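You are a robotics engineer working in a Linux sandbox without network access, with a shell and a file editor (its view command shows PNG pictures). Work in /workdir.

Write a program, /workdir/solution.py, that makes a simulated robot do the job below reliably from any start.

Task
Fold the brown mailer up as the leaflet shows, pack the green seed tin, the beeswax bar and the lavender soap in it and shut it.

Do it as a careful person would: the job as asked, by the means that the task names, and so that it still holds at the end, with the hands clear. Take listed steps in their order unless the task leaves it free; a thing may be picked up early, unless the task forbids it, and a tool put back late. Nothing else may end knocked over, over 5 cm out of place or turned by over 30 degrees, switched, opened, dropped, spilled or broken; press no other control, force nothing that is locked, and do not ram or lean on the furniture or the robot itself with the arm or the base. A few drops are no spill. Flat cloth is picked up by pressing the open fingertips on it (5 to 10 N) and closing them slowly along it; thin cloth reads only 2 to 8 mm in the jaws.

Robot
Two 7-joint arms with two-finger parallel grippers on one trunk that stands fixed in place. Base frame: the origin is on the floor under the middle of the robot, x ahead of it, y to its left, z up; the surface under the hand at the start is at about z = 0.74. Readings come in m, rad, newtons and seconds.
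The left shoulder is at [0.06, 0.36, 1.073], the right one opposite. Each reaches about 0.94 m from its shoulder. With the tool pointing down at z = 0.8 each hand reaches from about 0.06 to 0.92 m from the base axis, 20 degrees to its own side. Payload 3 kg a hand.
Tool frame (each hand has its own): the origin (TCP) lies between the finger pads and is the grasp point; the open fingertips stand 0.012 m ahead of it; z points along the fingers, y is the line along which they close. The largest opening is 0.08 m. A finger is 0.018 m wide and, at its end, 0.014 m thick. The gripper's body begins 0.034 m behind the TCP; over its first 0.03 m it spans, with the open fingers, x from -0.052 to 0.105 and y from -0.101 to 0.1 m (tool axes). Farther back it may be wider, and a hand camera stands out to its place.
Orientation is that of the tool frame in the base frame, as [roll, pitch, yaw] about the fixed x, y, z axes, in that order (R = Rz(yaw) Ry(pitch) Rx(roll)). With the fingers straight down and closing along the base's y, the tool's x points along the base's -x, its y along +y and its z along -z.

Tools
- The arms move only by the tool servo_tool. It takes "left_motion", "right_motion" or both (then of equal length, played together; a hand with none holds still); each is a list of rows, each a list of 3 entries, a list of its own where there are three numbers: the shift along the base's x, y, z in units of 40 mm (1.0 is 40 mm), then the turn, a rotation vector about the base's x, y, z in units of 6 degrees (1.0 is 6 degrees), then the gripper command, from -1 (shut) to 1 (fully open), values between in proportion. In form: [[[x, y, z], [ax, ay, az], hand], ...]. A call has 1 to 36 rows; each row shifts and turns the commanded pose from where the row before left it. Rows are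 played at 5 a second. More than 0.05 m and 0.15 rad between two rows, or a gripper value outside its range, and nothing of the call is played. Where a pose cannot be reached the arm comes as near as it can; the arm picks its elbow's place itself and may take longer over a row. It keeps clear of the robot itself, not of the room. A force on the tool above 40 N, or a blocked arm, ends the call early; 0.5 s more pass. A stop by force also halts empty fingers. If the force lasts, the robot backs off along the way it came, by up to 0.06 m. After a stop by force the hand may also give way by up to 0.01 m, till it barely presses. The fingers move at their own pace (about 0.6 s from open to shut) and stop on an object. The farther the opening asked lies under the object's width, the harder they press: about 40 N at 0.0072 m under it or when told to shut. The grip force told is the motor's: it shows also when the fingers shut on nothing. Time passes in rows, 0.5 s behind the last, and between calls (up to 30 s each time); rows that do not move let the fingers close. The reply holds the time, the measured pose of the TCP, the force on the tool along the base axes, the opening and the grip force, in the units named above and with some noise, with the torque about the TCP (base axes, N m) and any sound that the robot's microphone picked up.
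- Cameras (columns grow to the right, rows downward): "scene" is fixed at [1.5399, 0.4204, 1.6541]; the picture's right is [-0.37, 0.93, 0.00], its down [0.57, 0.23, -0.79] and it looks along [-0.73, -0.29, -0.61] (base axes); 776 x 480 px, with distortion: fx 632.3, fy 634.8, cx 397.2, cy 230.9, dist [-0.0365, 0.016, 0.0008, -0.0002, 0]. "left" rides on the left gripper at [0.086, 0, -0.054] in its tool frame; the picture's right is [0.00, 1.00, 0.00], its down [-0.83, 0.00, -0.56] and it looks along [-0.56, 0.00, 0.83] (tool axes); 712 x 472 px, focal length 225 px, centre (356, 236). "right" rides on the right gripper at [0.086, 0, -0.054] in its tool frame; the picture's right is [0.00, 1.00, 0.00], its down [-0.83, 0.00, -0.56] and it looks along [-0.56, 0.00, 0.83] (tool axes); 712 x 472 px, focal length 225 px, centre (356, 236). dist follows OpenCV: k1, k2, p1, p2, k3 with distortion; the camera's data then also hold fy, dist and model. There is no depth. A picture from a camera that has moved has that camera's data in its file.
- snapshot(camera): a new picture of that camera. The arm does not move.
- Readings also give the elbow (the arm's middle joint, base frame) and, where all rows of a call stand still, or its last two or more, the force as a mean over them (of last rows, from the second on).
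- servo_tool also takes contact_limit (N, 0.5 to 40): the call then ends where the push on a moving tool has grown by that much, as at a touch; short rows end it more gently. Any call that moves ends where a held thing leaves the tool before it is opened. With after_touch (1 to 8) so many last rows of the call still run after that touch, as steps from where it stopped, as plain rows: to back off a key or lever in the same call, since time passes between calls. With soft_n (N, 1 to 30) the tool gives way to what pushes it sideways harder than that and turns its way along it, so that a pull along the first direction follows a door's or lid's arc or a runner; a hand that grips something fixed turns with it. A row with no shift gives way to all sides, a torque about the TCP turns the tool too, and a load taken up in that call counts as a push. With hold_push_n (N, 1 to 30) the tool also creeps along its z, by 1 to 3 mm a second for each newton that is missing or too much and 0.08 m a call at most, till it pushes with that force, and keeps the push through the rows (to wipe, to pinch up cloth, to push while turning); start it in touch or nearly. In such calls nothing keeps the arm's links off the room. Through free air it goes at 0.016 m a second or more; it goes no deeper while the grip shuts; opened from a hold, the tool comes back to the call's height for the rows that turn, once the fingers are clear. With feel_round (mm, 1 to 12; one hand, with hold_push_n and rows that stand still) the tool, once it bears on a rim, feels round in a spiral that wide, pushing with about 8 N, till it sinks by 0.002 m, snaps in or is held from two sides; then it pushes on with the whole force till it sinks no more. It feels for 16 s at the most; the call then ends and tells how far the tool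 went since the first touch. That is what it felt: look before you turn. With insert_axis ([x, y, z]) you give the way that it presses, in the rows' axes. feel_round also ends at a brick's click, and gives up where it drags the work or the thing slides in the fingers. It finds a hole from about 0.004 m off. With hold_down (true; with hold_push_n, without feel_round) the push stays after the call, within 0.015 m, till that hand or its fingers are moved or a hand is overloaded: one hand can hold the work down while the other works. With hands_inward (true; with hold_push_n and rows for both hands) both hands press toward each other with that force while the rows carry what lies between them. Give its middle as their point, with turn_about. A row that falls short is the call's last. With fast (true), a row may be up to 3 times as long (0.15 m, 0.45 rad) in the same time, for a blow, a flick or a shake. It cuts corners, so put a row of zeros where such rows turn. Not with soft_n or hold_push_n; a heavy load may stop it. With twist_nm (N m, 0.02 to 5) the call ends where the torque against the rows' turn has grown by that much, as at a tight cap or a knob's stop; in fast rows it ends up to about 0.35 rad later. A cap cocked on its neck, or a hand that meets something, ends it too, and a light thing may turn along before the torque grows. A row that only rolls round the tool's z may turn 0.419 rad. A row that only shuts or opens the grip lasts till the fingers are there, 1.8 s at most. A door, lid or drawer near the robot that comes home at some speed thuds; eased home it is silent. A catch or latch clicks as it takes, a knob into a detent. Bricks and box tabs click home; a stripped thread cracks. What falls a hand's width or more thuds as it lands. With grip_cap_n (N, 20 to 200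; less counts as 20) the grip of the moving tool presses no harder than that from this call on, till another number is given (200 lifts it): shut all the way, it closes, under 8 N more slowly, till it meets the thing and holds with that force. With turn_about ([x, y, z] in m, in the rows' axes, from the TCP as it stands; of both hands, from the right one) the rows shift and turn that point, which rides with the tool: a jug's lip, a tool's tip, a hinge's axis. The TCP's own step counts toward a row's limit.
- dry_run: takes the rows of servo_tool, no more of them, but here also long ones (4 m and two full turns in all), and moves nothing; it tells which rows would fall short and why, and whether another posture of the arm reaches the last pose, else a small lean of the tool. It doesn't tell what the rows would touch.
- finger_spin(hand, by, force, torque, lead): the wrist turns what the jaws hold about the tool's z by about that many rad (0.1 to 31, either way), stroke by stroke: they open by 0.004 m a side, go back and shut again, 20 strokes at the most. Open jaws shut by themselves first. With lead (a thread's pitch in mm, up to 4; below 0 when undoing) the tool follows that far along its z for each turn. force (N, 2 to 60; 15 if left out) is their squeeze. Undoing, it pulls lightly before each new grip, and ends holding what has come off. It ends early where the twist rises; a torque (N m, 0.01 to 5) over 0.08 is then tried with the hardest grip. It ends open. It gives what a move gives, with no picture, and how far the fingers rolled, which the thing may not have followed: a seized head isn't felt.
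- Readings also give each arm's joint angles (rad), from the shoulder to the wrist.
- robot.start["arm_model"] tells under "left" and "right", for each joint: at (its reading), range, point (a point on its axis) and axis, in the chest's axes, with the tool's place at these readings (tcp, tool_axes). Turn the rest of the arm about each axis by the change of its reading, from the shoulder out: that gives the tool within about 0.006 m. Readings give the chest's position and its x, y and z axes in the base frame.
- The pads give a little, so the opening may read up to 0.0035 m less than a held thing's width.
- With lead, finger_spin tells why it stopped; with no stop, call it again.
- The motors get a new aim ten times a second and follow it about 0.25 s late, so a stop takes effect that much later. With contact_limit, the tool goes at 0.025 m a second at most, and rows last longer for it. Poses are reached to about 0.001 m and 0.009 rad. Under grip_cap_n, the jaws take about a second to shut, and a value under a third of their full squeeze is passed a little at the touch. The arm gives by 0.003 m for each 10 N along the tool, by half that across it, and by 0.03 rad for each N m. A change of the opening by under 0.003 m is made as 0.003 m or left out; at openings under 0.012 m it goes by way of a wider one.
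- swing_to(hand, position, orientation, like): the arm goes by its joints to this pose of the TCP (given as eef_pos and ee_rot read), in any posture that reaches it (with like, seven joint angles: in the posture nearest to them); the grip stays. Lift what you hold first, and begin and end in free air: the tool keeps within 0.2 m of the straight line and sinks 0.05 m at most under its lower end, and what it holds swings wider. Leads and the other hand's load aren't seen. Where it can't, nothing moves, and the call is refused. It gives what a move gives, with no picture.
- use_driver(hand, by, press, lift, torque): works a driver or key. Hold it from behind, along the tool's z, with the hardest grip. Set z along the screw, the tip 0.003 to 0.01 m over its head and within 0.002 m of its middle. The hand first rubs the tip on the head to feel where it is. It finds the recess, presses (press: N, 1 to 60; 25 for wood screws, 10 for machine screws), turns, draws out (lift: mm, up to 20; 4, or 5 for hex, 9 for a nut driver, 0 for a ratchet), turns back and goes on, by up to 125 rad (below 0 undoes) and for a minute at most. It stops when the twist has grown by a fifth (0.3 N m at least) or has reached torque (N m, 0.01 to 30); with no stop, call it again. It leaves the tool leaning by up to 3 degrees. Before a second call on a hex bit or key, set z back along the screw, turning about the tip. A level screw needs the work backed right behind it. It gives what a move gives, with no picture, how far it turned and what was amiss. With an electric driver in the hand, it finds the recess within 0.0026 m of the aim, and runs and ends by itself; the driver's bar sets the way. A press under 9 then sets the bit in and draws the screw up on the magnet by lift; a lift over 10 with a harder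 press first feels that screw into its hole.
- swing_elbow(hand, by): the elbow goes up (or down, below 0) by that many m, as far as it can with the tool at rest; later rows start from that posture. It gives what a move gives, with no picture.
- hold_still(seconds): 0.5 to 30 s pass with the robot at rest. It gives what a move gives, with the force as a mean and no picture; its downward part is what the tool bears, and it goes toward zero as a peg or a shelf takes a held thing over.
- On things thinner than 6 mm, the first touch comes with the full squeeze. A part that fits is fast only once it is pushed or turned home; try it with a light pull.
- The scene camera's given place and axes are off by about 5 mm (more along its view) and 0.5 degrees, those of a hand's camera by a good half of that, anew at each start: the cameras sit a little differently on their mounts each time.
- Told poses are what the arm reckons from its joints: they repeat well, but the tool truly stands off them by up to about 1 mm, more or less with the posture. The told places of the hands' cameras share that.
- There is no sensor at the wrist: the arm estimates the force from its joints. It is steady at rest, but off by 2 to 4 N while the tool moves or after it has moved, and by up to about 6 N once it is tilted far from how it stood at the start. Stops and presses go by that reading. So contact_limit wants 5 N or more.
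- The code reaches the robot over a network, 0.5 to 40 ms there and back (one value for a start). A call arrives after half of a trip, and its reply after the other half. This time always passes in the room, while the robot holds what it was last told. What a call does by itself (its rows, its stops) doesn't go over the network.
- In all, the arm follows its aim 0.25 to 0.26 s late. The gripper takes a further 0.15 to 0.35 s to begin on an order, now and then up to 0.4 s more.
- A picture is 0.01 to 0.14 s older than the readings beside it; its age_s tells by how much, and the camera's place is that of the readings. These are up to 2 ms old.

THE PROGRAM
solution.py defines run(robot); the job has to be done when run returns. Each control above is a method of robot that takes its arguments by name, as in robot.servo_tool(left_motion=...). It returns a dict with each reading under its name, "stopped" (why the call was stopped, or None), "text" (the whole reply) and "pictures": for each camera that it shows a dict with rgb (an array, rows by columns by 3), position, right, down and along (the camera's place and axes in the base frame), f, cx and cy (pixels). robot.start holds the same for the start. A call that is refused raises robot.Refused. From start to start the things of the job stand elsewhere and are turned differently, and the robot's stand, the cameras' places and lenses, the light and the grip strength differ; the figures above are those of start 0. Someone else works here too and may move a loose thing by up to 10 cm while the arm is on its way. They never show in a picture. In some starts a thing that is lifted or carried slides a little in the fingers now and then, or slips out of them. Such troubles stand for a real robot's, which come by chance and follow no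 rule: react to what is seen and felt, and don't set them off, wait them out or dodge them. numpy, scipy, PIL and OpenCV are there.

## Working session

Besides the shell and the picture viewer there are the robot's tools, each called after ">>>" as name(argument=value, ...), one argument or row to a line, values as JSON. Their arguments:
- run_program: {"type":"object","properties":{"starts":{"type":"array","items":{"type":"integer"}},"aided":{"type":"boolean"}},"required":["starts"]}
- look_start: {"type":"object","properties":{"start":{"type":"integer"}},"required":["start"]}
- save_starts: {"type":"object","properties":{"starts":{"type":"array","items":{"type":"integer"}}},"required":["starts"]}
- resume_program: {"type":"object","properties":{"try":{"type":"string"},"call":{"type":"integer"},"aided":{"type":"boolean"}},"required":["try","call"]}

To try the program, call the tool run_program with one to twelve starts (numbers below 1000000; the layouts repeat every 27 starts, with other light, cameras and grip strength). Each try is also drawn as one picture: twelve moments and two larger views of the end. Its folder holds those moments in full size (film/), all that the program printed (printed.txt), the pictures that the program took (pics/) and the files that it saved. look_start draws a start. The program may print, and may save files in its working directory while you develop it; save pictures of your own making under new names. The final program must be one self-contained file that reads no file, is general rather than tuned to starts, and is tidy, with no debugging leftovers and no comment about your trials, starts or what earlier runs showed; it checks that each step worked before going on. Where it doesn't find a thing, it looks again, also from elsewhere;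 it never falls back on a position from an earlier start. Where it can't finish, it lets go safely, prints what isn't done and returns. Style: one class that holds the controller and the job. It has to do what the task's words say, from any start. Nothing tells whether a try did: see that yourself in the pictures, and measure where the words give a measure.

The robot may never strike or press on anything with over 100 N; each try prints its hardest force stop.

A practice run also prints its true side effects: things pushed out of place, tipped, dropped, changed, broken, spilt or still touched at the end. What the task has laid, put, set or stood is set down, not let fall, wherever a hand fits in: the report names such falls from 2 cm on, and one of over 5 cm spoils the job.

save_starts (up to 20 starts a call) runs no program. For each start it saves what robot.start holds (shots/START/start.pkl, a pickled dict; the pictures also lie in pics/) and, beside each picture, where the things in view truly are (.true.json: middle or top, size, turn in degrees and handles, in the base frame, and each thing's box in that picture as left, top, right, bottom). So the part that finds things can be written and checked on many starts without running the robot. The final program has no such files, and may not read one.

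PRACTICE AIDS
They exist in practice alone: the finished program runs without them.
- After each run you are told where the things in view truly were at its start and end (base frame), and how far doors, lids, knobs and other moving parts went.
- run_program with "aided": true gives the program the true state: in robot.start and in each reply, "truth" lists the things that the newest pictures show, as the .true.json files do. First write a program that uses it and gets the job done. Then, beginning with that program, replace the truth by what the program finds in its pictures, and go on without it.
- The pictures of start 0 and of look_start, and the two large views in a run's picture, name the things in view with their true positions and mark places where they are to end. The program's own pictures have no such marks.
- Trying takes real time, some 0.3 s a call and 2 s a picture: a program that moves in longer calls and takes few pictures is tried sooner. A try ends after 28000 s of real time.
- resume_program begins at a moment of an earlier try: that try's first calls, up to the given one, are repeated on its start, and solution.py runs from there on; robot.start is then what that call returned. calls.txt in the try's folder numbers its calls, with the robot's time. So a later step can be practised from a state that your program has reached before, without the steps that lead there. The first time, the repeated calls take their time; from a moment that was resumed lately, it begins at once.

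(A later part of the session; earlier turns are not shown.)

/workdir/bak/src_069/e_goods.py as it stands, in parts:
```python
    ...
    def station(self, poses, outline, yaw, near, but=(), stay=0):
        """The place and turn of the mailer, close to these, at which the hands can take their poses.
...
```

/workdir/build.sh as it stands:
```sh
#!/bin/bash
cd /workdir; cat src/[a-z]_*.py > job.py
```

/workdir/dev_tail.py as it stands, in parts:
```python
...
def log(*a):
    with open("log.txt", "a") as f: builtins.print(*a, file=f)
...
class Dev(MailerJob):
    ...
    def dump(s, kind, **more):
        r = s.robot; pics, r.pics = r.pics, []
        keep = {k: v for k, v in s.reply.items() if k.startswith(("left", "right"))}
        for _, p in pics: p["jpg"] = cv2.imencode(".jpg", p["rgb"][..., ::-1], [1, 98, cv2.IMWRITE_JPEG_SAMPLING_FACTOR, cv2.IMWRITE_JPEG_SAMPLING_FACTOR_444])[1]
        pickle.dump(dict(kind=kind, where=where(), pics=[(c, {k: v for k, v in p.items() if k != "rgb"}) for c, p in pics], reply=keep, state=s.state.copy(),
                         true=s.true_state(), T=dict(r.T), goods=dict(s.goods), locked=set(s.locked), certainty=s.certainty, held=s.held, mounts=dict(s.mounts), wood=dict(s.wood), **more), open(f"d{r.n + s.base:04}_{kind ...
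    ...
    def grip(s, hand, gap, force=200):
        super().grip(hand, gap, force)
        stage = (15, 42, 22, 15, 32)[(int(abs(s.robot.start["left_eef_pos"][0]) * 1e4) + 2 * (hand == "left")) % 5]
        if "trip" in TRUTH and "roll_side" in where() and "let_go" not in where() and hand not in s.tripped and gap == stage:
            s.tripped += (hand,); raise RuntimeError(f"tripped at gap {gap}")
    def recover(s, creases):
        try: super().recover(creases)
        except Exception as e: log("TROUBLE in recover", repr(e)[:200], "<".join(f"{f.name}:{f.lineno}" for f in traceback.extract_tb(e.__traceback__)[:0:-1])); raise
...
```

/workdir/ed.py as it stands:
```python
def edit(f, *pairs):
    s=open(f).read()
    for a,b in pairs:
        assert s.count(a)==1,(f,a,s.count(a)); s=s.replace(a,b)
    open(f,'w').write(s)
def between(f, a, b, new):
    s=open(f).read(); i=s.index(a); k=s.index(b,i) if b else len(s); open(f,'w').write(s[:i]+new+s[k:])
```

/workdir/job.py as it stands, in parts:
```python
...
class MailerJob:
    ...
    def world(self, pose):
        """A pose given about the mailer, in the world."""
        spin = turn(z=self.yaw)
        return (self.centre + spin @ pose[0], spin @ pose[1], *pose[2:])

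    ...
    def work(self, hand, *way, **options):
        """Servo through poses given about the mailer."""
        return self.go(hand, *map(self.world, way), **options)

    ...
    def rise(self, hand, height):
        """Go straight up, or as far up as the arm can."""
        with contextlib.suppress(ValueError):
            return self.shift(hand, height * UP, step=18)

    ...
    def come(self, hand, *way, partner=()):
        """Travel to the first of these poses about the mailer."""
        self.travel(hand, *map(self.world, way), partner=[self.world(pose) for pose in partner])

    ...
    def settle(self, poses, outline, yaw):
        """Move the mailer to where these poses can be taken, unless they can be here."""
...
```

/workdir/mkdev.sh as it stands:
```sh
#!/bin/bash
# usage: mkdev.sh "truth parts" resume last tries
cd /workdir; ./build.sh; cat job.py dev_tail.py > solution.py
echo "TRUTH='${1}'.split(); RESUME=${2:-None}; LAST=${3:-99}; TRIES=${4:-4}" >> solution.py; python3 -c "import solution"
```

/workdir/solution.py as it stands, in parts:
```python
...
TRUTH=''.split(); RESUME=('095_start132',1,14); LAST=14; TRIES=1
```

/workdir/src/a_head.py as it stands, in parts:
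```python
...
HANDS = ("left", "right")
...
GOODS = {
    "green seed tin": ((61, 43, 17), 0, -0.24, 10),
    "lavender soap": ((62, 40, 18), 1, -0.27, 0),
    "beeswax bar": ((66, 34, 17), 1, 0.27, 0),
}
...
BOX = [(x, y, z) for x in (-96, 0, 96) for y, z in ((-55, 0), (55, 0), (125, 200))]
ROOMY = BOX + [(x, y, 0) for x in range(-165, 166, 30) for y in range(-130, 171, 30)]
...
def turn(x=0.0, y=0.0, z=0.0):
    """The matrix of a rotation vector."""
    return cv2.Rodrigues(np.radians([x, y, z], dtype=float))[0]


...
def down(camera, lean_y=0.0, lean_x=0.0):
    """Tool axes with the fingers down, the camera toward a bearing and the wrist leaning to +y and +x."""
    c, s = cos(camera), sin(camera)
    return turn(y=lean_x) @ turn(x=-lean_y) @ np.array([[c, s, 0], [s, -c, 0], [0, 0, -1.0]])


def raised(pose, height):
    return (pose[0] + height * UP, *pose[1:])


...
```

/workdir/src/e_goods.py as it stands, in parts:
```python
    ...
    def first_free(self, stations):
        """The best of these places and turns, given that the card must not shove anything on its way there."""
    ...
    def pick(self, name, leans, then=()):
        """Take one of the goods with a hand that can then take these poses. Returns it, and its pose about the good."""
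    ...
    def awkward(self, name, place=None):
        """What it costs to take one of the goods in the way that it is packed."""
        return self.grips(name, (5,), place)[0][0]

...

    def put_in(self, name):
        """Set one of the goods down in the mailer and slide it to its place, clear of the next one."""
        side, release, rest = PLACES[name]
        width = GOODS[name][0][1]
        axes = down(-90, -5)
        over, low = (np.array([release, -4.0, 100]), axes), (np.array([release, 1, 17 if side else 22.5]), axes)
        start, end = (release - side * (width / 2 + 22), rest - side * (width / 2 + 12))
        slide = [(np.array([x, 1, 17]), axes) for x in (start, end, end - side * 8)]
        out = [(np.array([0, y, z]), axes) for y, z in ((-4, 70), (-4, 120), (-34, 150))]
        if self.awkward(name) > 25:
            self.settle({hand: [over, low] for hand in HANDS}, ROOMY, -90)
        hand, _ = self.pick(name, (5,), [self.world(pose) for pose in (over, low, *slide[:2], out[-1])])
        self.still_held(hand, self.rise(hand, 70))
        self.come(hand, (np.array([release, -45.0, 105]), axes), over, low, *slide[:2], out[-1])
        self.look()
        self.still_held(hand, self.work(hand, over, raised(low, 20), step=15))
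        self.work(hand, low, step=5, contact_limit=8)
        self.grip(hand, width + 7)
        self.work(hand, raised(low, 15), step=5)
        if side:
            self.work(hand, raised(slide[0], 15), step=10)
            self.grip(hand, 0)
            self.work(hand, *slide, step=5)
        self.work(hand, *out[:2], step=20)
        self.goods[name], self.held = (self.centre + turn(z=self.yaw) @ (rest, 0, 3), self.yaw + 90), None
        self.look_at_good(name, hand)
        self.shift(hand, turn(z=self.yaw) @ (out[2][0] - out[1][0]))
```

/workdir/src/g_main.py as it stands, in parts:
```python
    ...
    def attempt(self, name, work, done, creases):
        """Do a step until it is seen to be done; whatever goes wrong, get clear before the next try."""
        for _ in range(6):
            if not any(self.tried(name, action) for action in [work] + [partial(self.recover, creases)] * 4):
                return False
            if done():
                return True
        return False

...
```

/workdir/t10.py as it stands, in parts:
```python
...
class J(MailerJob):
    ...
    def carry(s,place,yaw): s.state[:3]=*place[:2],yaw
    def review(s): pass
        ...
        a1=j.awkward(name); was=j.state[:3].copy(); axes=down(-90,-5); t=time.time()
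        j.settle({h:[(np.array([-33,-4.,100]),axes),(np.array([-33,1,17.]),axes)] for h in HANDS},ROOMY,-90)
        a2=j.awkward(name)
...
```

```bash
cd /workdir; cp bak/src_094/a_head.py bak/src_094/e_goods.py src/; cat > /tmp/e3.py <<'E'
from ed import edit
edit("src/e_goods.py", ("""        hand, _ = self.pick(name, (5,), [self""", """        self.stand_off(name, {hand: [over, low] for hand in HANDS})
        hand, _ = self.pick(name, (5,), [self"""),
('''    def put_in(self, name):
''', '''    def stand_off(self, name, poses):
        """Carry the mailer away from one of the goods that lies too near it for the gripper to fit beside it."""
        def beside(place, yaw):
            offset = (self.goods[name][0] - place) @ turn(z=yaw)
            return np.linalg.norm((np.abs(offset[:2] - (0, 20)) - (96, 75)).clip(0)) < 115

        if beside(self.centre, self.yaw) and self.awkward(name) > 25:
            stations = self.stations(poses, BOX, self.yaw, self.centre)
            self.carry(*self.first_free(station for station in stations if not beside(*station[1:])))
            self.review()

    def put_in(self, name):
'''))
edit("t10.py", ("j.settle({h:[(np.array([-33,-4.,100]),axes),(np.array([-33,1,17.]),axes)] for h in HANDS},ROOMY,-90)", "j.stand_off(name,{h:[(np.array([-33,-4.,100]),axes),(np.array([-33,1,17.]),axes)] for h in HANDS})"))
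E
PYTHONPATH=.:$PYTHONPATH python3 /tmp/e3.py; ./build.sh; python3 t10.py 1; python3 t10.py 2 | tail -14
```

```text
200 2 [ -18. -122.] 73 awk 52->2 [ 648.  197. -450.] [  36. -132.    0.] sup 240 0.1s
200 2 [   6. -126.] 112 awk 54->2 [ 648.  197. -450.] [  36. -144.    0.] sup 252 0.1s
200 2 [ 35. -95.] 151 awk 42->2 [ 648.  197. -450.] [  72. -168.    0.] sup 276 0.1s
200 2 [109. -89.] 144 awk 50->2 [ 648.  197. -450.] [  84. -180.    0.] sup 288 0.1s
201 2 [-181.   -9.] 165 awk 44->2 [655. 167. -92.] [  0. -48.   0.] sup 120 0.1s
201 2 [ 33. 119.] 131 awk 64->2 [655. 167. -92.] [   0. -228.  -10.] sup 84 0.1s
202 2 [-71. -84.] 104 awk 56->2 [582.  82. -90.] [  24. -132.    0.] sup 260 0.1s
203 2 [131.  47.] 4 awk 81->2 [636.  37. -91.] [-168.    0.    0.] sup 124 0.1s
204 2 [177. -54.] 151 awk 44->2 [610. 210. -99.] [  96. -168.    0.] sup 272 0.1s
205 2 [169.  21.] 176 awk 61->2 [611. 186. -89.] [-60.  36.  10.] sup 88 0.1s
205 2 [ 79. -85.] 92 awk 45->2 [611. 186. -89.] [  96. -132.    0.] sup 256 0.1s
205 2 [-10. 106.] 116 awk 100->2 [611. 186. -89.] [   0. -204.    0.] sup 328 0.1s
206 2 [159.  30.] 40 awk 27->2 [ 610.   83. -101.] [ 0. 60.  0.] sup 64 0.1s
207 2 [122. -79.] 124 awk 55->2 [612.  76. -89.] [ 96. -24.   0.] sup 148 0.1s
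208 2 [ -9. -88.] 104 awk 41->2 [609. 103. -89.] [ 84. -36.   0.] sup 144 0.1s
208 2 [133.  -1.] 36 awk 54->2 [609. 103. -89.] [-204.   12.    0.] sup 96 0.2s
209 2 [-97. -88.] 172 awk 29->2 [608. 100. -90.] [ 36. -96.   0.] sup 208 0.1s
209 2 [-52. -89.] 130 awk 53->2 [608. 100. -90.] [  24. -144.    0.] sup 256 0.1s
209 2 [-69.  86.] 66 awk 148->2 [608. 100. -90.] [ -36. -144.    0.] sup 256 0.1s
210 2 [ 122. -100.] 144 awk 47->2 [610.  33. -91.] [72.  0.  0.] sup 124 0.1s
211 2 [129.   6.] 175 awk 67->2 [606.  64. -88.] [-204.  -24.    0.] sup 116 0.1s
211 2 [135.  31.] 67 awk 43->2 [606.  64. -88.] [-216.  -24.    0.] sup 116 0.1s
205 2 [127.  14.] 10 awk 60->2 [611. 186. -89.] [-192.    0.    0.] sup 124 0.1s
206 2 [138. -52.] 146 awk 56->2 [ 610.   83. -101.] [108. -72.   0.] sup 196 0.1s
206 2 [122. -20.] 171 awk 53->2 [ 610.   83. -101.] [-228.   36.    0.] sup 88 0.1s
207 2 [131.  31.] 163 awk 87->2 [612.  76. -89.] [-180.    0.    0.] sup 124 0.1s
207 2 [-37. 124.] 15 awk 29->2 [612.  76. -89.] [ -12. -168.    0.] sup 292 0.1s
208 2 [  11. -136.] 76 awk 48->2 [609. 103. -89.] [ 36. -12.   0.] sup 120 0.1s
208 2 [-86.  95.] 64 awk 104->2 [609. 103. -89.] [   0. -132.    0.] sup 240 0.1s
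209 2 [  50. -136.] 90 awk 51->2 [608. 100. -90.] [ 36. -12.   0.] sup 124 0.1s
209 2 [136.  18.] 39 awk 51->2 [608. 100. -90.] [-192.  -12.    0.] sup 124 0.1s
210 2 [-104.  -97.] 70 awk 56->2 [610.  33. -91.] [ 12. -96.   0.] sup 220 0.1s
211 2 [  27. -121.] 100 awk 45->2 [606.  64. -88.] [ 60. -36.   0.] sup 128 0.1s
211 2 [128.   7.] 3 awk 55->2 [606.  64. -88.] [-204.  -24.    0.] sup 116 0.1s
211 2 [145. -43.] 2 awk 56->2 [606.  64. -88.] [132. -60.   0.] sup 152 0.1s
211 2 [160.  38.] 32 awk 55->2 [606.  64. -88.] [-168.  -36.    0.] sup 128 0.1s
```

```bash
cd /workdir; cat > /tmp/e4.py <<'E'
from ed import edit
edit("dev_tail.py", ("""    def recover(s, creases):
        try: super""", """    def put_in(s, name):
        if "beside" in TRUTH and name not in s.tripped:
            s.tripped += (name,); rng = np.random.default_rng(int(abs(s.robot.start["left_eef_pos"][0]) * 1e4) + len(name))
            k = (len(s.tripped) + int(abs(s.robot.start["left_eef_pos"][0]) * 1e4)) % 3
            p, cam = [((rng.uniform(-70, 70), -92, 28), -90 + rng.uniform(-10, 10)), ((rng.uniform(-90, 90), rng.uniform(-115, -100), 28), -90 + rng.choice([-55, 55])),
                      ((rng.choice([-1, 1]) * 142, -35, 28), -90)][k]
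            low = np.array(p, float), down(cam, -5)
            hand, _ = s.pick(name, (5,), [s.world(low)]); s.rise(hand, 70); s.come(hand, raised(low, 80), low); s.work(hand, low, step=10)
            s.grip(hand, GOODS[name][0][1] + 7); s.rise(hand, 120); raise RuntimeError(f"laid beside {np.array(p)} {cam:.0f}")
        super().put_in(name)
    def stand_off(s, name, poses):
        a = s.awkward(name); was = s.state[:3].copy(); super().stand_off(name, poses)
        log(f"STAND_OFF {name} awkward {a:.0f}->{s.awkward(name):.0f} from {was} by {s.state[:3] - was}")
    def travel(s, hand, *way, **kw):
        try: super().travel(hand, *way, **kw)
        except RuntimeError as e:
            if "no free way" in str(e): pickle.dump(({k: v for k, v in vars(s).items() if k not in ("robot", "reply", "surveyed")}, {k: v for k, v in s.reply.items() if k != "pictures"}, hand, way, kw), open(f"noway{s.robot.n}.pkl", "wb"))
            raise
    def recover(s, creases):
        try: super"""))
edit("src/g_main.py", ("        for _ in range(6):\n            if not any(self.tried", "        for _ in range(8):\n            if not any(self.tried"))
E
PYTHONPATH=.:$PYTHONPATH python3 /tmp/e4.py; ./mkdev.sh "beside" None 99 8
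```

```text
(no output)
```

>>> run_program(
  starts=[132,133,139,140,203,211],
  aided=true,
)

```text
start 132: the program ran to its end; ended at 1235 s after 953 calls; force stops 0; side effects: none; picture: runs/097_start132/film.png
truly, at the start (base frame, m): brown mailer middle [0.573, -0.05, 0.741], turned 29.0 degrees; green seed tin middle [0.815, 0.108, 0.748], turned -62.0 degrees; brown mailer inside top [0.571, -0.047, 0.743], turned 29.0 degrees; beeswax bar middle [0.866, -0.021, 0.748], turned 130.0 degrees; lavender soap middle [0.274, 0.087, 0.749], turned 59.0 degrees; mailer leaflet middle [0.569, -0.328, 0.873], turned -169.0 degrees; brown mailer front wall middle [0.611, -0.12, 0.741], turned to 0.0 degrees (shut 90.0, open 0.0); brown mailer left front ear middle [0.512, -0.173, 0.741], turned to -0.0 degrees (shut 90.0, open 0.0); brown mailer right front ear middle [0.709, -0.065, 0.741], turned to -0.0 degrees (shut 90.0, open 0.0); brown mailer left outer wall middle [0.465, -0.109, 0.741], turned to -0.0 degrees (shut 90.0, open 0.0); brown mailer left wall top middle [0.437, -0.124, 0.741], turned to -0.0 degrees (shut 90.0, open 0.0); brown mailer left inner wall middle [0.409, -0.14, 0.741], turned to -0.0 degrees (shut 90.0, open 0.0); brown mailer right lid wing middle [0.587, 0.14, 0.741], turned to 0.0 degrees (shut 90.0, open 0.0); brown mailer right outer wall middle [0.68, 0.009, 0.741], turned to -0.0 degrees (shut 90.0, open 0.0); brown mailer back wall middle [0.534, 0.021, 0.741], turned to -0.0 degrees (shut 90.0, open 0.0); brown mailer right wall top middle [0.709, 0.024, 0.741], turned to -0.0 degrees (shut 90.0, open 0.0)
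truly, at the end (base frame, m): brown mailer middle [0.598, 0.098, 0.741], turned -99.0 degrees; green seed tin middle [0.51, 0.136, 0.748], turned -7.0 degrees; brown mailer inside top [0.602, 0.097, 0.743], turned -99.0 degrees; beeswax bar middle [0.309, -0.074, 0.748], turned 90.0 degrees; lavender soap middle [0.274, 0.087, 0.749], turned 59.0 degrees; brown mailer right lid wing middle [0.635, 0.01, 0.854], turned to 92.4 degrees (shut 90.0, open 0.0); brown mailer left lid wing middle [0.66, 0.17, 0.854], turned to 95.0 degrees (shut 90.0, open 0.0); brown mailer tuck flap middle [0.671, 0.087, 0.914], turned to 52.3 degrees (shut 90.0, open 0.0); brown mailer right wall top middle [0.585, 0.009, 0.8], turned to 89.6 degrees (shut 90.0, open 0.0); brown mailer left wall top middle [0.612, 0.187, 0.8], turned to 89.3 degrees (shut 90.0, open 0.0); brown mailer right outer wall middle [0.584, 0.005, 0.771], turned to 89.5 degrees (shut 90.0, open 0.0); brown mailer right inner wall middle [0.585, 0.012, 0.771], turned to 89.7 degrees (shut 90.0, open 0.0); mailer leaflet middle [0.569, -0.328, 0.873], turned -169.0 degrees; brown mailer lid middle [0.667, 0.087, 0.846], turned to -20.8 degrees (shut 90.0, open 0.0); brown mailer left outer wall middle [0.612, 0.19, 0.771], turned to 89.5 degrees (shut 90.0, open 0.0); brown mailer left inner wall middle [0.611, 0.183, 0.771], turned to 90.0 degrees (shut 90.0, open 0.0)
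truly, parts that move: brown mailer front wall turns from 90 (shut) to 0 (open) degrees: 0 at the start, 0 to 145.4 on the way, 89.5 at the end; brown mailer left front ear turns from 90 (shut) to 0 (open) degrees: -0 at the start, -20.4 to 162.9 on the way, 89.4 at the end; brown mailer right front ear turns from 90 (shut) to 0 (open) degrees: -0 at the start, -20.4 to 162.8 on the way, 89.5 at the end; brown mailer left outer wall turns from 90 (shut) to 0 (open) degrees: -0 at the start, -0 to 90.8 on the way, 89.5 at the end; brown mailer left wall top turns from 90 (shut) to 0 (open) degrees: -0 at the start, -0 to 94.6 on the way, 89.3 at the end; brown mailer left inner wall turns from 90 (shut) to 0 (open) degrees: -0 at the start, -0 to 107.1 on the way, 90 at the end; brown mailer right lid wing turns from 90 (shut) to 0 (open) degrees: 0 at the start, -1.1 to 155.3 on the way, 92.4 at the end; brown mailer right outer wall turns from 90 (shut) to 0 (open) degrees: -0 at the start, -0 to 90.7 on the way, 89.5 at the end
packing the green seed tin: laid beside [-26.5 -92.   28. ] -90
packing the green seed tin: could not take hold of the green seed tin
packing the green seed tin: could not take hold of the green seed tin
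packing the green seed tin: could not take hold of the green seed tin
packing the green seed tin: could not take hold of the green seed tin
packing the green seed tin: could not take hold of the green seed tin
packing the green seed tin: could not take hold of the green seed tin
packing the green seed tin: could not take hold of the green seed tin
Not done: packing the green seed tin, packing the beeswax bar, packing the lavender soap, shutting the lid

start 133: the program ran to its end; ended at 1892 s after 1167 calls; force stops 0; side effects: none; picture: runs/097_start133/film.png
truly, at the start (base frame, m): brown mailer middle [0.589, 0.232, 0.741], turned 22.0 degrees; green seed tin middle [0.917, 0.14, 0.748], turned -47.0 degrees; brown mailer inside top [0.588, 0.236, 0.743], turned 22.0 degrees; beeswax bar middle [0.875, 0.278, 0.748], turned -87.0 degrees; lavender soap middle [0.344, 0.261, 0.749], turned -139.0 degrees; mailer leaflet middle [0.602, -0.114, 0.873], turned -177.0 degrees; brown mailer lid middle [0.53, 0.38, 0.741], turned to -0.0 degrees (shut 90.0, open 0.0); brown mailer tuck flap middle [0.502, 0.45, 0.741], turned to -0.0 degrees (shut 90.0, open 0.0); brown mailer right lid wing middle [0.626, 0.419, 0.741], turned to 0.0 degrees (shut 90.0, open 0.0); brown mailer back wall middle [0.559, 0.307, 0.741], turned to -0.0 degrees (shut 90.0, open 0.0); brown mailer right back ear middle [0.664, 0.347, 0.741], turned to 0.0 degrees (shut 90.0, open 0.0); brown mailer left lid wing middle [0.434, 0.342, 0.741], turned to 0.0 degrees (shut 90.0, open 0.0); brown mailer front wall middle [0.619, 0.158, 0.741], turned to 0.0 degrees (shut 90.0, open 0.0); brown mailer left front ear middle [0.514, 0.117, 0.741], turned to -0.0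 degrees (shut 90.0, open 0.0); brown mailer left back ear middle [0.456, 0.264, 0.741], turned to 0.0 degrees (shut 90.0, open 0.0); brown mailer right outer wall middle [0.703, 0.278, 0.741], turned to -0.0 degrees (shut 90.0, open 0.0)
truly, at the end (base frame, m): brown mailer middle [0.51, 0.308, 0.741], turned -100.0 degrees; green seed tin middle [0.425, 0.368, 0.748], turned 174.0 degrees; brown mailer inside top [0.514, 0.307, 0.743], turned -100.0 degrees; beeswax bar middle [0.288, -0.065, 0.748], turned -56.0 degrees; lavender soap middle [0.283, 0.025, 0.749], turned -139.0 degrees; brown mailer right lid wing middle [0.547, 0.22, 0.854], turned to 93.6 degrees (shut 90.0, open 0.0); brown mailer left lid wing middle [0.574, 0.379, 0.854], turned to 94.1 degrees (shut 90.0, open 0.0); brown mailer tuck flap middle [0.587, 0.295, 0.914], turned to 51.6 degrees (shut 90.0, open 0.0); brown mailer right wall top middle [0.495, 0.219, 0.8], turned to 87.4 degrees (shut 90.0, open 0.0); brown mailer left wall top middle [0.525, 0.397, 0.799], turned to 91.9 degrees (shut 90.0, open 0.0); brown mailer right outer wall middle [0.494, 0.216, 0.771], turned to 89.5 degrees (shut 90.0, open 0.0); brown mailer lid middle [0.58, 0.296, 0.846], turned to -22.7 degrees (shut 90.0, open 0.0); brown mailer right inner wall middle [0.496, 0.223, 0.772], turned to 91.8 degrees (shut 90.0, open 0.0); brown mailer left outer wall middle [0.525, 0.4, 0.771], turned to 89.5 degrees (shut 90.0, open 0.0); brown mailer left inner wall middle [0.524, 0.393, 0.771], turned to 87.4 degrees (shut 90.0, open 0.0); brown mailer front wall middle [0.459, 0.317, 0.77], turned to 89.5 degrees (shut 90.0, open 0.0)
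truly, parts that move: brown mailer lid turns from 90 (shut) to 0 (open) degrees: -0 at the start, -47.6 to 1 on the way, -22.7 at the end; brown mailer tuck flap turns from 90 (shut) to 0 (open) degrees: -0 at the start, -1.3 to 88.9 on the way, 51.6 at the end; brown mailer right lid wing turns from 90 (shut) to 0 (open) degrees: 0 at the start, -1.4 to 157.7 on the way, 93.6 at the end; brown mailer back wall turns from 90 (shut) to 0 (open) degrees: -0 at the start, -0 to 153.8 on the way, 89.9 at the end; brown mailer right back ear turns from 90 (shut) to 0 (open) degrees: 0 at the start, -49.9 to 161.4 on the way, 89.5 at the end; brown mailer left lid wing turns from 90 (shut) to 0 (open) degrees: 0 at the start, 0 to 159 on the way, 94.1 at the end; brown mailer front wall turns from 90 (shut) to 0 (open) degrees: 0 at the start, 0 to 144.8 on the way, 89.5 at the end; brown mailer left front ear turns from 90 (shut) to 0 (open) degrees: -0 at the start, -19 to 162.9 on the way, 89.5 at the end
making room: the beeswax bar slipped out of the jaws
packing the green seed tin: laid beside [-45.2 -92.   28. ] -84
packing the green seed tin: could not take hold of the green seed tin
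packing the green seed tin: could not take hold of the green seed tin
packing the green seed tin: could not take hold of the green seed tin
packing the green seed tin: could not take hold of the green seed tin
packing the green seed tin: could not take hold of the green seed tin
packing the green seed tin: could not take hold of the green seed tin
packing the green seed tin: could not take hold of the green seed tin
Not done: packing the green seed tin, packing the beeswax bar, packing the lavender soap, shutting the lid

start 139: the program ran to its end; ended at 1697 s after 1244 calls; force stops 0; side effects: none; picture: runs/097_start139/film.png
truly, at the start (base frame, m): brown mailer middle [0.632, 0.202, 0.741], turned -95.0 degrees; green seed tin middle [0.825, 0.456, 0.748], turned -132.0 degrees; brown mailer inside top [0.636, 0.201, 0.743], turned -95.0 degrees; beeswax bar middle [0.713, 0.502, 0.748], turned 57.0 degrees; lavender soap middle [0.784, -0.059, 0.749], turned -104.0 degrees; brown mailer right inner wall middle [0.617, 0.016, 0.741], turned to -0.0 degrees (shut 90.0, open 0.0); brown mailer right front ear middle [0.544, 0.096, 0.741], turned to -0.0 degrees (shut 90.0, open 0.0); brown mailer right wall top middle [0.619, 0.047, 0.741], turned to -0.0 degrees (shut 90.0, open 0.0); brown mailer left front ear middle [0.562, 0.32, 0.741], turned to -0.0 degrees (shut 90.0, open 0.0); brown mailer right outer wall middle [0.622, 0.079, 0.741], turned to -0.0 degrees (shut 90.0, open 0.0); brown mailer left wall top middle [0.644, 0.356, 0.741], turned to -0.0 degrees (shut 90.0, open 0.0); brown mailer left inner wall middle [0.647, 0.387, 0.741], turned to -0.0 degrees (shut 90.0, open 0.0); brown mailer left outer wall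 middle [0.642, 0.324, 0.741], turned to -0.0 degrees (shut 90.0, open 0.0); brown mailer front wall middle [0.552, 0.208, 0.741], turned to 0.0 degrees (shut 90.0, open 0.0); brown mailer right back ear middle [0.701, 0.083, 0.741], turned to 0.0 degrees (shut 90.0, open 0.0); brass wing nut middle [0.628, 0.585, 0.764], turned -90.0 degrees
truly, at the end (base frame, m): brown mailer middle [0.668, 0.092, 0.741], turned -90.0 degrees; green seed tin middle [0.578, 0.108, 0.748], turned 170.0 degrees; brown mailer inside top [0.672, 0.092, 0.743], turned -90.0 degrees; beeswax bar middle [0.768, 0.389, 0.748], turned 57.0 degrees; lavender soap middle [0.624, -0.191, 0.749], turned -104.0 degrees; brown mailer right lid wing middle [0.717, 0.011, 0.854], turned to 92.6 degrees (shut 90.0, open 0.0); brown mailer left lid wing middle [0.718, 0.172, 0.854], turned to 95.1 degrees (shut 90.0, open 0.0); brown mailer left wall top middle [0.668, 0.182, 0.8], turned to 89.0 degrees (shut 90.0, open 0.0); brown mailer right wall top middle [0.667, 0.002, 0.8], turned to 88.4 degrees (shut 90.0, open 0.0); brown mailer tuck flap middle [0.742, 0.092, 0.914], turned to 52.0 degrees (shut 90.0, open 0.0); brown mailer left outer wall middle [0.668, 0.186, 0.771], turned to 89.5 degrees (shut 90.0, open 0.0); brown mailer right outer wall middle [0.667, -0.001, 0.771], turned to 89.5 degrees (shut 90.0, open 0.0); brown mailer left inner wall middle [0.668, 0.179, 0.771], turned to 90.3 degrees (shut 90.0, open 0.0); brown mailer right inner wall middle [0.667, 0.006, 0.772], turned to 90.8 degrees (shut 90.0, open 0.0); brown mailer left back ear middle [0.697, 0.182, 0.769], turned to 89.4 degrees (shut 90.0, open 0.0); brown mailer lid middle [0.737, 0.092, 0.846], turned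 to -20.4 degrees (shut 90.0, open 0.0)
truly, parts that move: brown mailer right inner wall turns from 90 (shut) to 0 (open) degrees: -0 at the start, -0 to 107.9 on the way, 90.8 at the end; brown mailer right front ear turns from 90 (shut) to 0 (open) degrees: -0 at the start, -19.9 to 161.9 on the way, 89.5 at the end; brown mailer right wall top turns from 90 (shut) to 0 (open) degrees: -0 at the start, -0 to 98.9 on the way, 88.4 at the end; brown mailer left front ear turns from 90 (shut) to 0 (open) degrees: -0 at the start, -19.9 to 160.5 on the way, 89.4 at the end; brown mailer right outer wall turns from 90 (shut) to 0 (open) degrees: -0 at the start, -0 to 90.6 on the way, 89.5 at the end; brown mailer left wall top turns from 90 (shut) to 0 (open) degrees: -0 at the start, -0.7 to 91.9 on the way, 89 at the end; brown mailer left inner wall turns from 90 (shut) to 0 (open) degrees: -0 at the start, -0.3 to 107.4 on the way, 90.3 at the end; brown mailer left outer wall turns from 90 (shut) to 0 (open) degrees: -0 at the start, -0 to 91.1 on the way, 89.5 at the end
packing the green seed tin: laid beside [-16.9 -92.   28. ] -100
packing the green seed tin: could not take hold of the green seed tin
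packing the green seed tin: could not take hold of the green seed tin
packing the green seed tin: could not take hold of the green seed tin
packing the green seed tin: could not take hold of the green seed tin
packing the green seed tin: could not take hold of the green seed tin
packing the green seed tin: could not take hold of the green seed tin
packing the green seed tin: could not take hold of the green seed tin
Not done: packing the green seed tin, packing the beeswax bar, packing the lavender soap, shutting the lid

start 140: the program ran to its end; ended at 1226 s after 730 calls; force stops 2, the hardest at 40 N; side effects: none; picture: runs/097_start140/film.png
truly, at the start (base frame, m): brown mailer middle [0.7, 0.003, 0.741], turned 104.0 degrees; green seed tin middle [0.863, 0.087, 0.748], turned -116.0 degrees; brown mailer inside top [0.696, 0.002, 0.743], turned 104.0 degrees; beeswax bar middle [0.889, -0.113, 0.748], turned -174.0 degrees; lavender soap middle [0.322, 0.147, 0.749], turned 72.0 degrees; brown mailer right inner wall middle [0.654, 0.184, 0.741], turned to -0.0 degrees (shut 90.0, open 0.0); brown mailer right wall top middle [0.662, 0.153, 0.741], turned to -0.0 degrees (shut 90.0, open 0.0); brown mailer right back ear middle [0.595, 0.093, 0.741], turned to 0.0 degrees (shut 90.0, open 0.0); brown mailer right outer wall middle [0.67, 0.122, 0.741], turned to -0.0 degrees (shut 90.0, open 0.0); brown mailer right lid wing middle [0.519, 0.064, 0.741], turned to 0.0 degrees (shut 90.0, open 0.0); mailer leaflet middle [0.519, -0.369, 0.873], turned -179.0 degrees; brown mailer left lid wing middle [0.57, -0.136, 0.741], turned to 0.0 degrees (shut 90.0, open 0.0); brown mailer right front ear middle [0.749, 0.131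, 0.741], turned to -0.0 degrees (shut 90.0, open 0.0); brown mailer left back ear middle [0.65, -0.125, 0.741], turned to 0.0 degrees (shut 90.0, open 0.0); brown mailer back wall middle [0.621, -0.017, 0.741], turned to -0.0 degrees (shut 90.0, open 0.0); brown mailer lid middle [0.545, -0.036, 0.741], turned to -0.0 degrees (shut 90.0, open 0.0)
truly, at the end (base frame, m): brown mailer middle [0.612, 0.075, 0.741], turned -91.0 degrees; green seed tin middle [0.577, -0.069, 0.748], turned -3.0 degrees; brown mailer inside top [0.616, 0.075, 0.743], turned -91.0 degrees; beeswax bar middle [0.283, 0.042, 0.748], turned -175.0 degrees; lavender soap middle [0.297, -0.047, 0.749], turned 72.0 degrees; brown mailer right lid wing middle [0.658, -0.008, 0.854], turned to 91.8 degrees (shut 90.0, open 0.0); brown mailer left lid wing middle [0.662, 0.155, 0.854], turned to 91.4 degrees (shut 90.0, open 0.0); brown mailer tuck flap middle [0.683, 0.073, 0.915], turned to 50.4 degrees (shut 90.0, open 0.0); brown mailer right wall top middle [0.61, -0.015, 0.8], turned to 87.2 degrees (shut 90.0, open 0.0); brown mailer left wall top middle [0.614, 0.165, 0.8], turned to 89.6 degrees (shut 90.0, open 0.0); brown mailer right outer wall middle [0.61, -0.019, 0.771], turned to 89.5 degrees (shut 90.0, open 0.0); brown mailer right inner wall middle [0.61, -0.012, 0.772], turned to 92.1 degrees (shut 90.0, open 0.0); brown mailer left outer wall middle [0.615, 0.168, 0.771], turned to 89.5 degrees (shut 90.0, open 0.0); brown mailer left inner wall middle [0.614, 0.161, 0.771], turned to 89.7 degrees (shut 90.0, open 0.0); brown mailer lid middle [0.68, 0.073, 0.847], turned to -19.2 degrees (shut 90.0, open 0.0); mailer leaflet middle [0.519, -0.369, 0.873], turned -179.0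 degrees
truly, parts that move: brown mailer right inner wall turns from 90 (shut) to 0 (open) degrees: -0 at the start, -0 to 108.8 on the way, 92.1 at the end; brown mailer right wall top turns from 90 (shut) to 0 (open) degrees: -0 at the start, -0 to 98.9 on the way, 87.2 at the end; brown mailer right back ear turns from 90 (shut) to 0 (open) degrees: 0 at the start, -36.3 to 163.9 on the way, 89.4 at the end; brown mailer right outer wall turns from 90 (shut) to 0 (open) degrees: -0 at the start, -0 to 90.7 on the way, 89.5 at the end; brown mailer right lid wing turns from 90 (shut) to 0 (open) degrees: 0 at the start, -0.6 to 154.2 on the way, 91.8 at the end; brown mailer left lid wing turns from 90 (shut) to 0 (open) degrees: 0 at the start, 0 to 153.4 on the way, 91.4 at the end; brown mailer right front ear turns from 90 (shut) to 0 (open) degrees: -0 at the start, -27.8 to 166.9 on the way, 89.5 at the end; brown mailer left back ear turns from 90 (shut) to 0 (open) degrees: 0 at the start, -36.3 to 163.3 on the way, 89.4 at the end
creasing the back wall: stopped in row 29 (right hand): the held thing left the tool; the commanded pose is now the measured one
creasing the back wall: the jaws missed the card
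creasing the back wall: the card clings to the right hand
locking the right wall: stopped in row 1 (right hand): the force on the tool passed its limit at 40 N (the readings are from after the stop); the commanded pose is now the measured one
packing the green seed tin: laid beside [142 -35  28] -90
packing the green seed tin: no free way for the right hand
packing the green seed tin: no free way for the right hand
packing the green seed tin: no free way for the right hand
packing the green seed tin: no free way for the right hand
packing the green seed tin: no free way for the right hand
packing the green seed tin: no free way for the right hand
packing the green seed tin: no free way for the right hand
Not done: packing the green seed tin, packing the beeswax bar, packing the lavender soap, shutting the lid

start 203: the program ran to its end; ended at 1386 s after 848 calls; force stops 0; side effects: none; picture: runs/097_start203/film.png
truly, at the start (base frame, m): brown mailer middle [0.621, -0.043, 0.742], turned 172.0 degrees; green seed tin middle [0.871, 0.072, 0.748], turned 52.0 degrees; brown mailer inside top [0.621, -0.047, 0.743], turned 172.0 degrees; beeswax bar middle [0.893, -0.077, 0.748], turned 81.0 degrees; lavender soap middle [0.347, -0.061, 0.749], turned -107.0 degrees; mailer leaflet middle [0.632, -0.403, 0.873], turned 174.0 degrees; brown mailer tuck flap middle [0.587, -0.275, 0.742], turned to -0.0 degrees (shut 90.0, open 0.0); brown mailer lid middle [0.598, -0.201, 0.742], turned to 0.0 degrees (shut 90.0, open 0.0); brown mailer right lid wing middle [0.496, -0.186, 0.742], turned to 0.0 degrees (shut 90.0, open 0.0); brown mailer back wall middle [0.61, -0.123, 0.741], turned to 0.0 degrees (shut 90.0, open 0.0); brown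 mailer right back ear middle [0.499, -0.105, 0.741], turned to 0.0 degrees (shut 90.0, open 0.0); brown mailer left lid wing middle [0.7, -0.216, 0.742], turned to 0.0 degrees (shut 90.0, open 0.0); brown mailer left back ear middle [0.721, -0.137, 0.741], turned to 0.0 degrees (shut 90.0, open 0.0); brown mailer right outer wall middle [0.5, -0.025, 0.742], turned to -0.0 degrees (shut 90.0, open 0.0); brown mailer right front ear middle [0.522, 0.052, 0.742], turned to -0.0 degrees (shut 90.0, open 0.0); brown mailer right wall top middle [0.468, -0.02, 0.741], turned to 0.0 degrees (shut 90.0, open 0.0)
truly, at the end (base frame, m): brown mailer middle [0.559, -0.086, 0.741], turned 0.0 degrees; mailer leaflet middle [0.632, -0.403, 0.873], turned 174.0 degrees; brown mailer left wall top middle [0.469, -0.086, 0.799], turned to 90.8 degrees (shut 90.0, open 0.0); brown mailer back wall middle [0.559, -0.035, 0.771], turned to 90.8 degrees (shut 90.0, open 0.0); brown mailer front wall middle [0.56, -0.138, 0.77], turned to 89.4 degrees (shut 90.0, open 0.0); brown mailer lid middle [0.559, -0.085, 0.797], turned to 91.5 degrees (shut 90.0, open 0.0); brown mailer left inner wall middle [0.473, -0.086, 0.771], turned to 88.5 degrees (shut 90.0, open 0.0); brown mailer left outer wall middle [0.466, -0.086, 0.771], turned to 89.5 degrees (shut 90.0, open 0.0); brown mailer right wall top middle [0.65, -0.086, 0.8], turned to 89.9 degrees (shut 90.0, open 0.0); brown mailer right lid wing middle [0.64, -0.085, 0.776], turned to 94.1 degrees (shut 90.0, open 0.0); brown mailer right inner wall middle [0.646, -0.086, 0.771], turned to 89.3 degrees (shut 90.0, open 0.0); brown mailer right outer wall middle [0.653, -0.086, 0.771], turned to 89.5 degrees (shut 90.0, open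 0.0)
truly, parts that move: brown mailer tuck flap turns from 90 (shut) to 0 (open) degrees: -0 at the start, -2.3 to 116.4 on the way, 88 at the end; brown mailer lid turns from 90 (shut) to 0 (open) degrees: 0 at the start, -46.7 to 91.5 on the way, 91.5 at the end; brown mailer right lid wing turns from 90 (shut) to 0 (open) degrees: 0 at the start, -0.6 to 158.5 on the way, 94.1 at the end; brown mailer back wall turns from 90 (shut) to 0 (open) degrees: 0 at the start, 0 to 150 on the way, 90.8 at the end; brown mailer right back ear turns from 90 (shut) to 0 (open) degrees: 0 at the start, -36 to 163.5 on the way, 89.5 at the end; brown mailer left lid wing turns from 90 (shut) to 0 (open) degrees: 0 at the start, -0.3 to 155.7 on the way, 92.8 at the end; brown mailer left back ear turns from 90 (shut) to 0 (open) degrees: 0 at the start, -36 to 162.4 on the way, 89.4 at the end; brown mailer right outer wall turns from 90 (shut) to 0 (open) degrees: -0 at the start, -0 to 90.6 on the way, 89.5 at the end
packing the green seed tin: laid beside [ 47.8 -92.   28. ] -98
packing the beeswax bar: laid beside [  -1.  -112.1   28. ] -35
packing the lavender soap: laid beside [-142  -35   28] -90
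The mailer is folded, packed and shut.

start 211: the program ran to its end; ended at 991 s after 563 calls; force stops 1, the hardest at 40 N; side effects: swap tin on the floor; swap tin was dropped, not set down; green seed tin was let fall 76 cm into its place; picture: runs/097_start211/film.png
truly, at the start (base frame, m): brown mailer middle [0.56, -0.015, 0.741], turned 165.0 degrees; green seed tin middle [0.812, 0.056, 0.748], turned -166.0 degrees; brown mailer inside top [0.558, -0.019, 0.743], turned 165.0 degrees; beeswax bar middle [0.827, -0.176, 0.748], turned -148.0 degrees; lavender soap middle [0.308, -0.119, 0.749], turned -3.0 degrees; mailer leaflet middle [0.553, -0.383, 0.873], turned 175.0 degrees; brown mailer tuck flap middle [0.499, -0.242, 0.741], turned to -0.0 degrees (shut 90.0, open 0.0); brown mailer lid middle [0.518, -0.169, 0.741], turned to -0.0 degrees (shut 90.0, open 0.0); brown mailer left lid wing middle [0.618, -0.196, 0.741], turned to 0.0 degrees (shut 90.0, open 0.0); brown mailer right lid wing middle [0.419, -0.143, 0.741], turned to 0.0 degrees (shut 90.0, open 0.0); brown mailer back wall middle [0.539, -0.093, 0.741], turned to -0.0 degrees (shut 90.0, open 0.0); brown mailer left back ear middle [0.648, -0.121, 0.741], turned to 0.0 degrees (shut 90.0, open 0.0); brown mailer right back ear middle [0.43, -0.063, 0.741], turned to 0.0 degrees (shut 90.0, open 0.0); brown mailer right front ear middle [0.471, 0.09, 0.741], turned to -0.0 degrees (shut 90.0, open 0.0); brown mailer front wall middle [0.58, 0.062, 0.741], turned to 0.0 degrees (shut 90.0, open 0.0); brown mailer left outer wall middle [0.678, -0.047, 0.741], turned to -0.0 degrees (shut 90.0, open 0.0)
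truly, at the end (base frame, m): brown mailer middle [0.624, 0.048, 0.741], turned -85.0 degrees; green seed tin middle [0.573, 0.192, 0.012], turned 2.0 degrees; brown mailer inside top [0.628, 0.049, 0.743], turned -85.0 degrees; beeswax bar middle [0.282, 0.054, 0.748], turned -117.0 degrees; lavender soap middle [0.308, -0.119, 0.749], turned -3.0 degrees; brown mailer left lid wing middle [0.673, 0.134, 0.854], turned to 92.2 degrees (shut 90.0, open 0.0); brown mailer right lid wing middle [0.687, -0.026, 0.854], turned to 95.6 degrees (shut 90.0, open 0.0); brown mailer left wall top middle [0.616, 0.138, 0.8], turned to 90.1 degrees (shut 90.0, open 0.0); brown mailer right wall top middle [0.632, -0.042, 0.799], turned to 91.4 degrees (shut 90.0, open 0.0); brown mailer tuck flap middle [0.712, 0.056, 0.911], turned to 50.1 degrees (shut 90.0, open 0.0); brown mailer left outer wall middle [0.616, 0.141, 0.771], turned to 89.5 degrees (shut 90.0, open 0.0); brown mailer right outer wall middle [0.633, -0.045, 0.771], turned to 89.5 degrees (shut 90.0, open 0.0); brown mailer left inner wall middle [0.617, 0.134, 0.771], turned to 89.2 degrees (shut 90.0, open 0.0); brown mailer right inner wall middle [0.632, -0.038, 0.771], turned to 87.9 degrees (shut 90.0, open 0.0); mailer leaflet middle [0.553, -0.383, 0.873], turned 175.0 degrees; brown mailer lid middle [0.699, 0.055, 0.844], turned to -27.6 degrees (shut 90.0, open 0.0)
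truly, parts that move: brown mailer tuck flap turns from 90 (shut) to 0 (open) degrees: -0 at the start, -0.7 to 86.6 on the way, 50.1 at the end; brown mailer lid turns from 90 (shut) to 0 (open) degrees: -0 at the start, -53.5 to 1 on the way, -27.6 at the end; brown mailer left lid wing turns from 90 (shut) to 0 (open) degrees: 0 at the start, -0.2 to 154.8 on the way, 92.2 at the end; brown mailer right lid wing turns from 90 (shut) to 0 (open) degrees: 0 at the start, -0.3 to 160.5 on the way, 95.6 at the end; brown mailer back wall turns from 90 (shut) to 0 (open) degrees: -0 at the start, -0 to 150.5 on the way, 90 at the end; brown mailer left back ear turns from 90 (shut) to 0 (open) degrees: 0 at the start, -38.6 to 162.8 on the way, 89.5 at the end; brown mailer right back ear turns from 90 (shut) to 0 (open) degrees: 0 at the start, -38.6 to 164.1 on the way, 89.5 at the end; brown mailer right front ear turns from 90 (shut) to 0 (open) degrees: -0 at the start, -28.8 to 165.7 on the way, 89.5 at the end
packing the green seed tin: laid beside [-142  -35   28] -90
packing the green seed tin: no free way for the right hand
packing the green seed tin: no free way for the right hand
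packing the green seed tin: no free way for the right hand
packing the green seed tin: no free way for the right hand
packing the green seed tin: no free way for the right hand
packing the green seed tin: no free way for the right hand
packing the green seed tin: no free way for the right hand
Not done: packing the green seed tin, packing the beeswax bar, packing the lavender soap, shutting the lid
```

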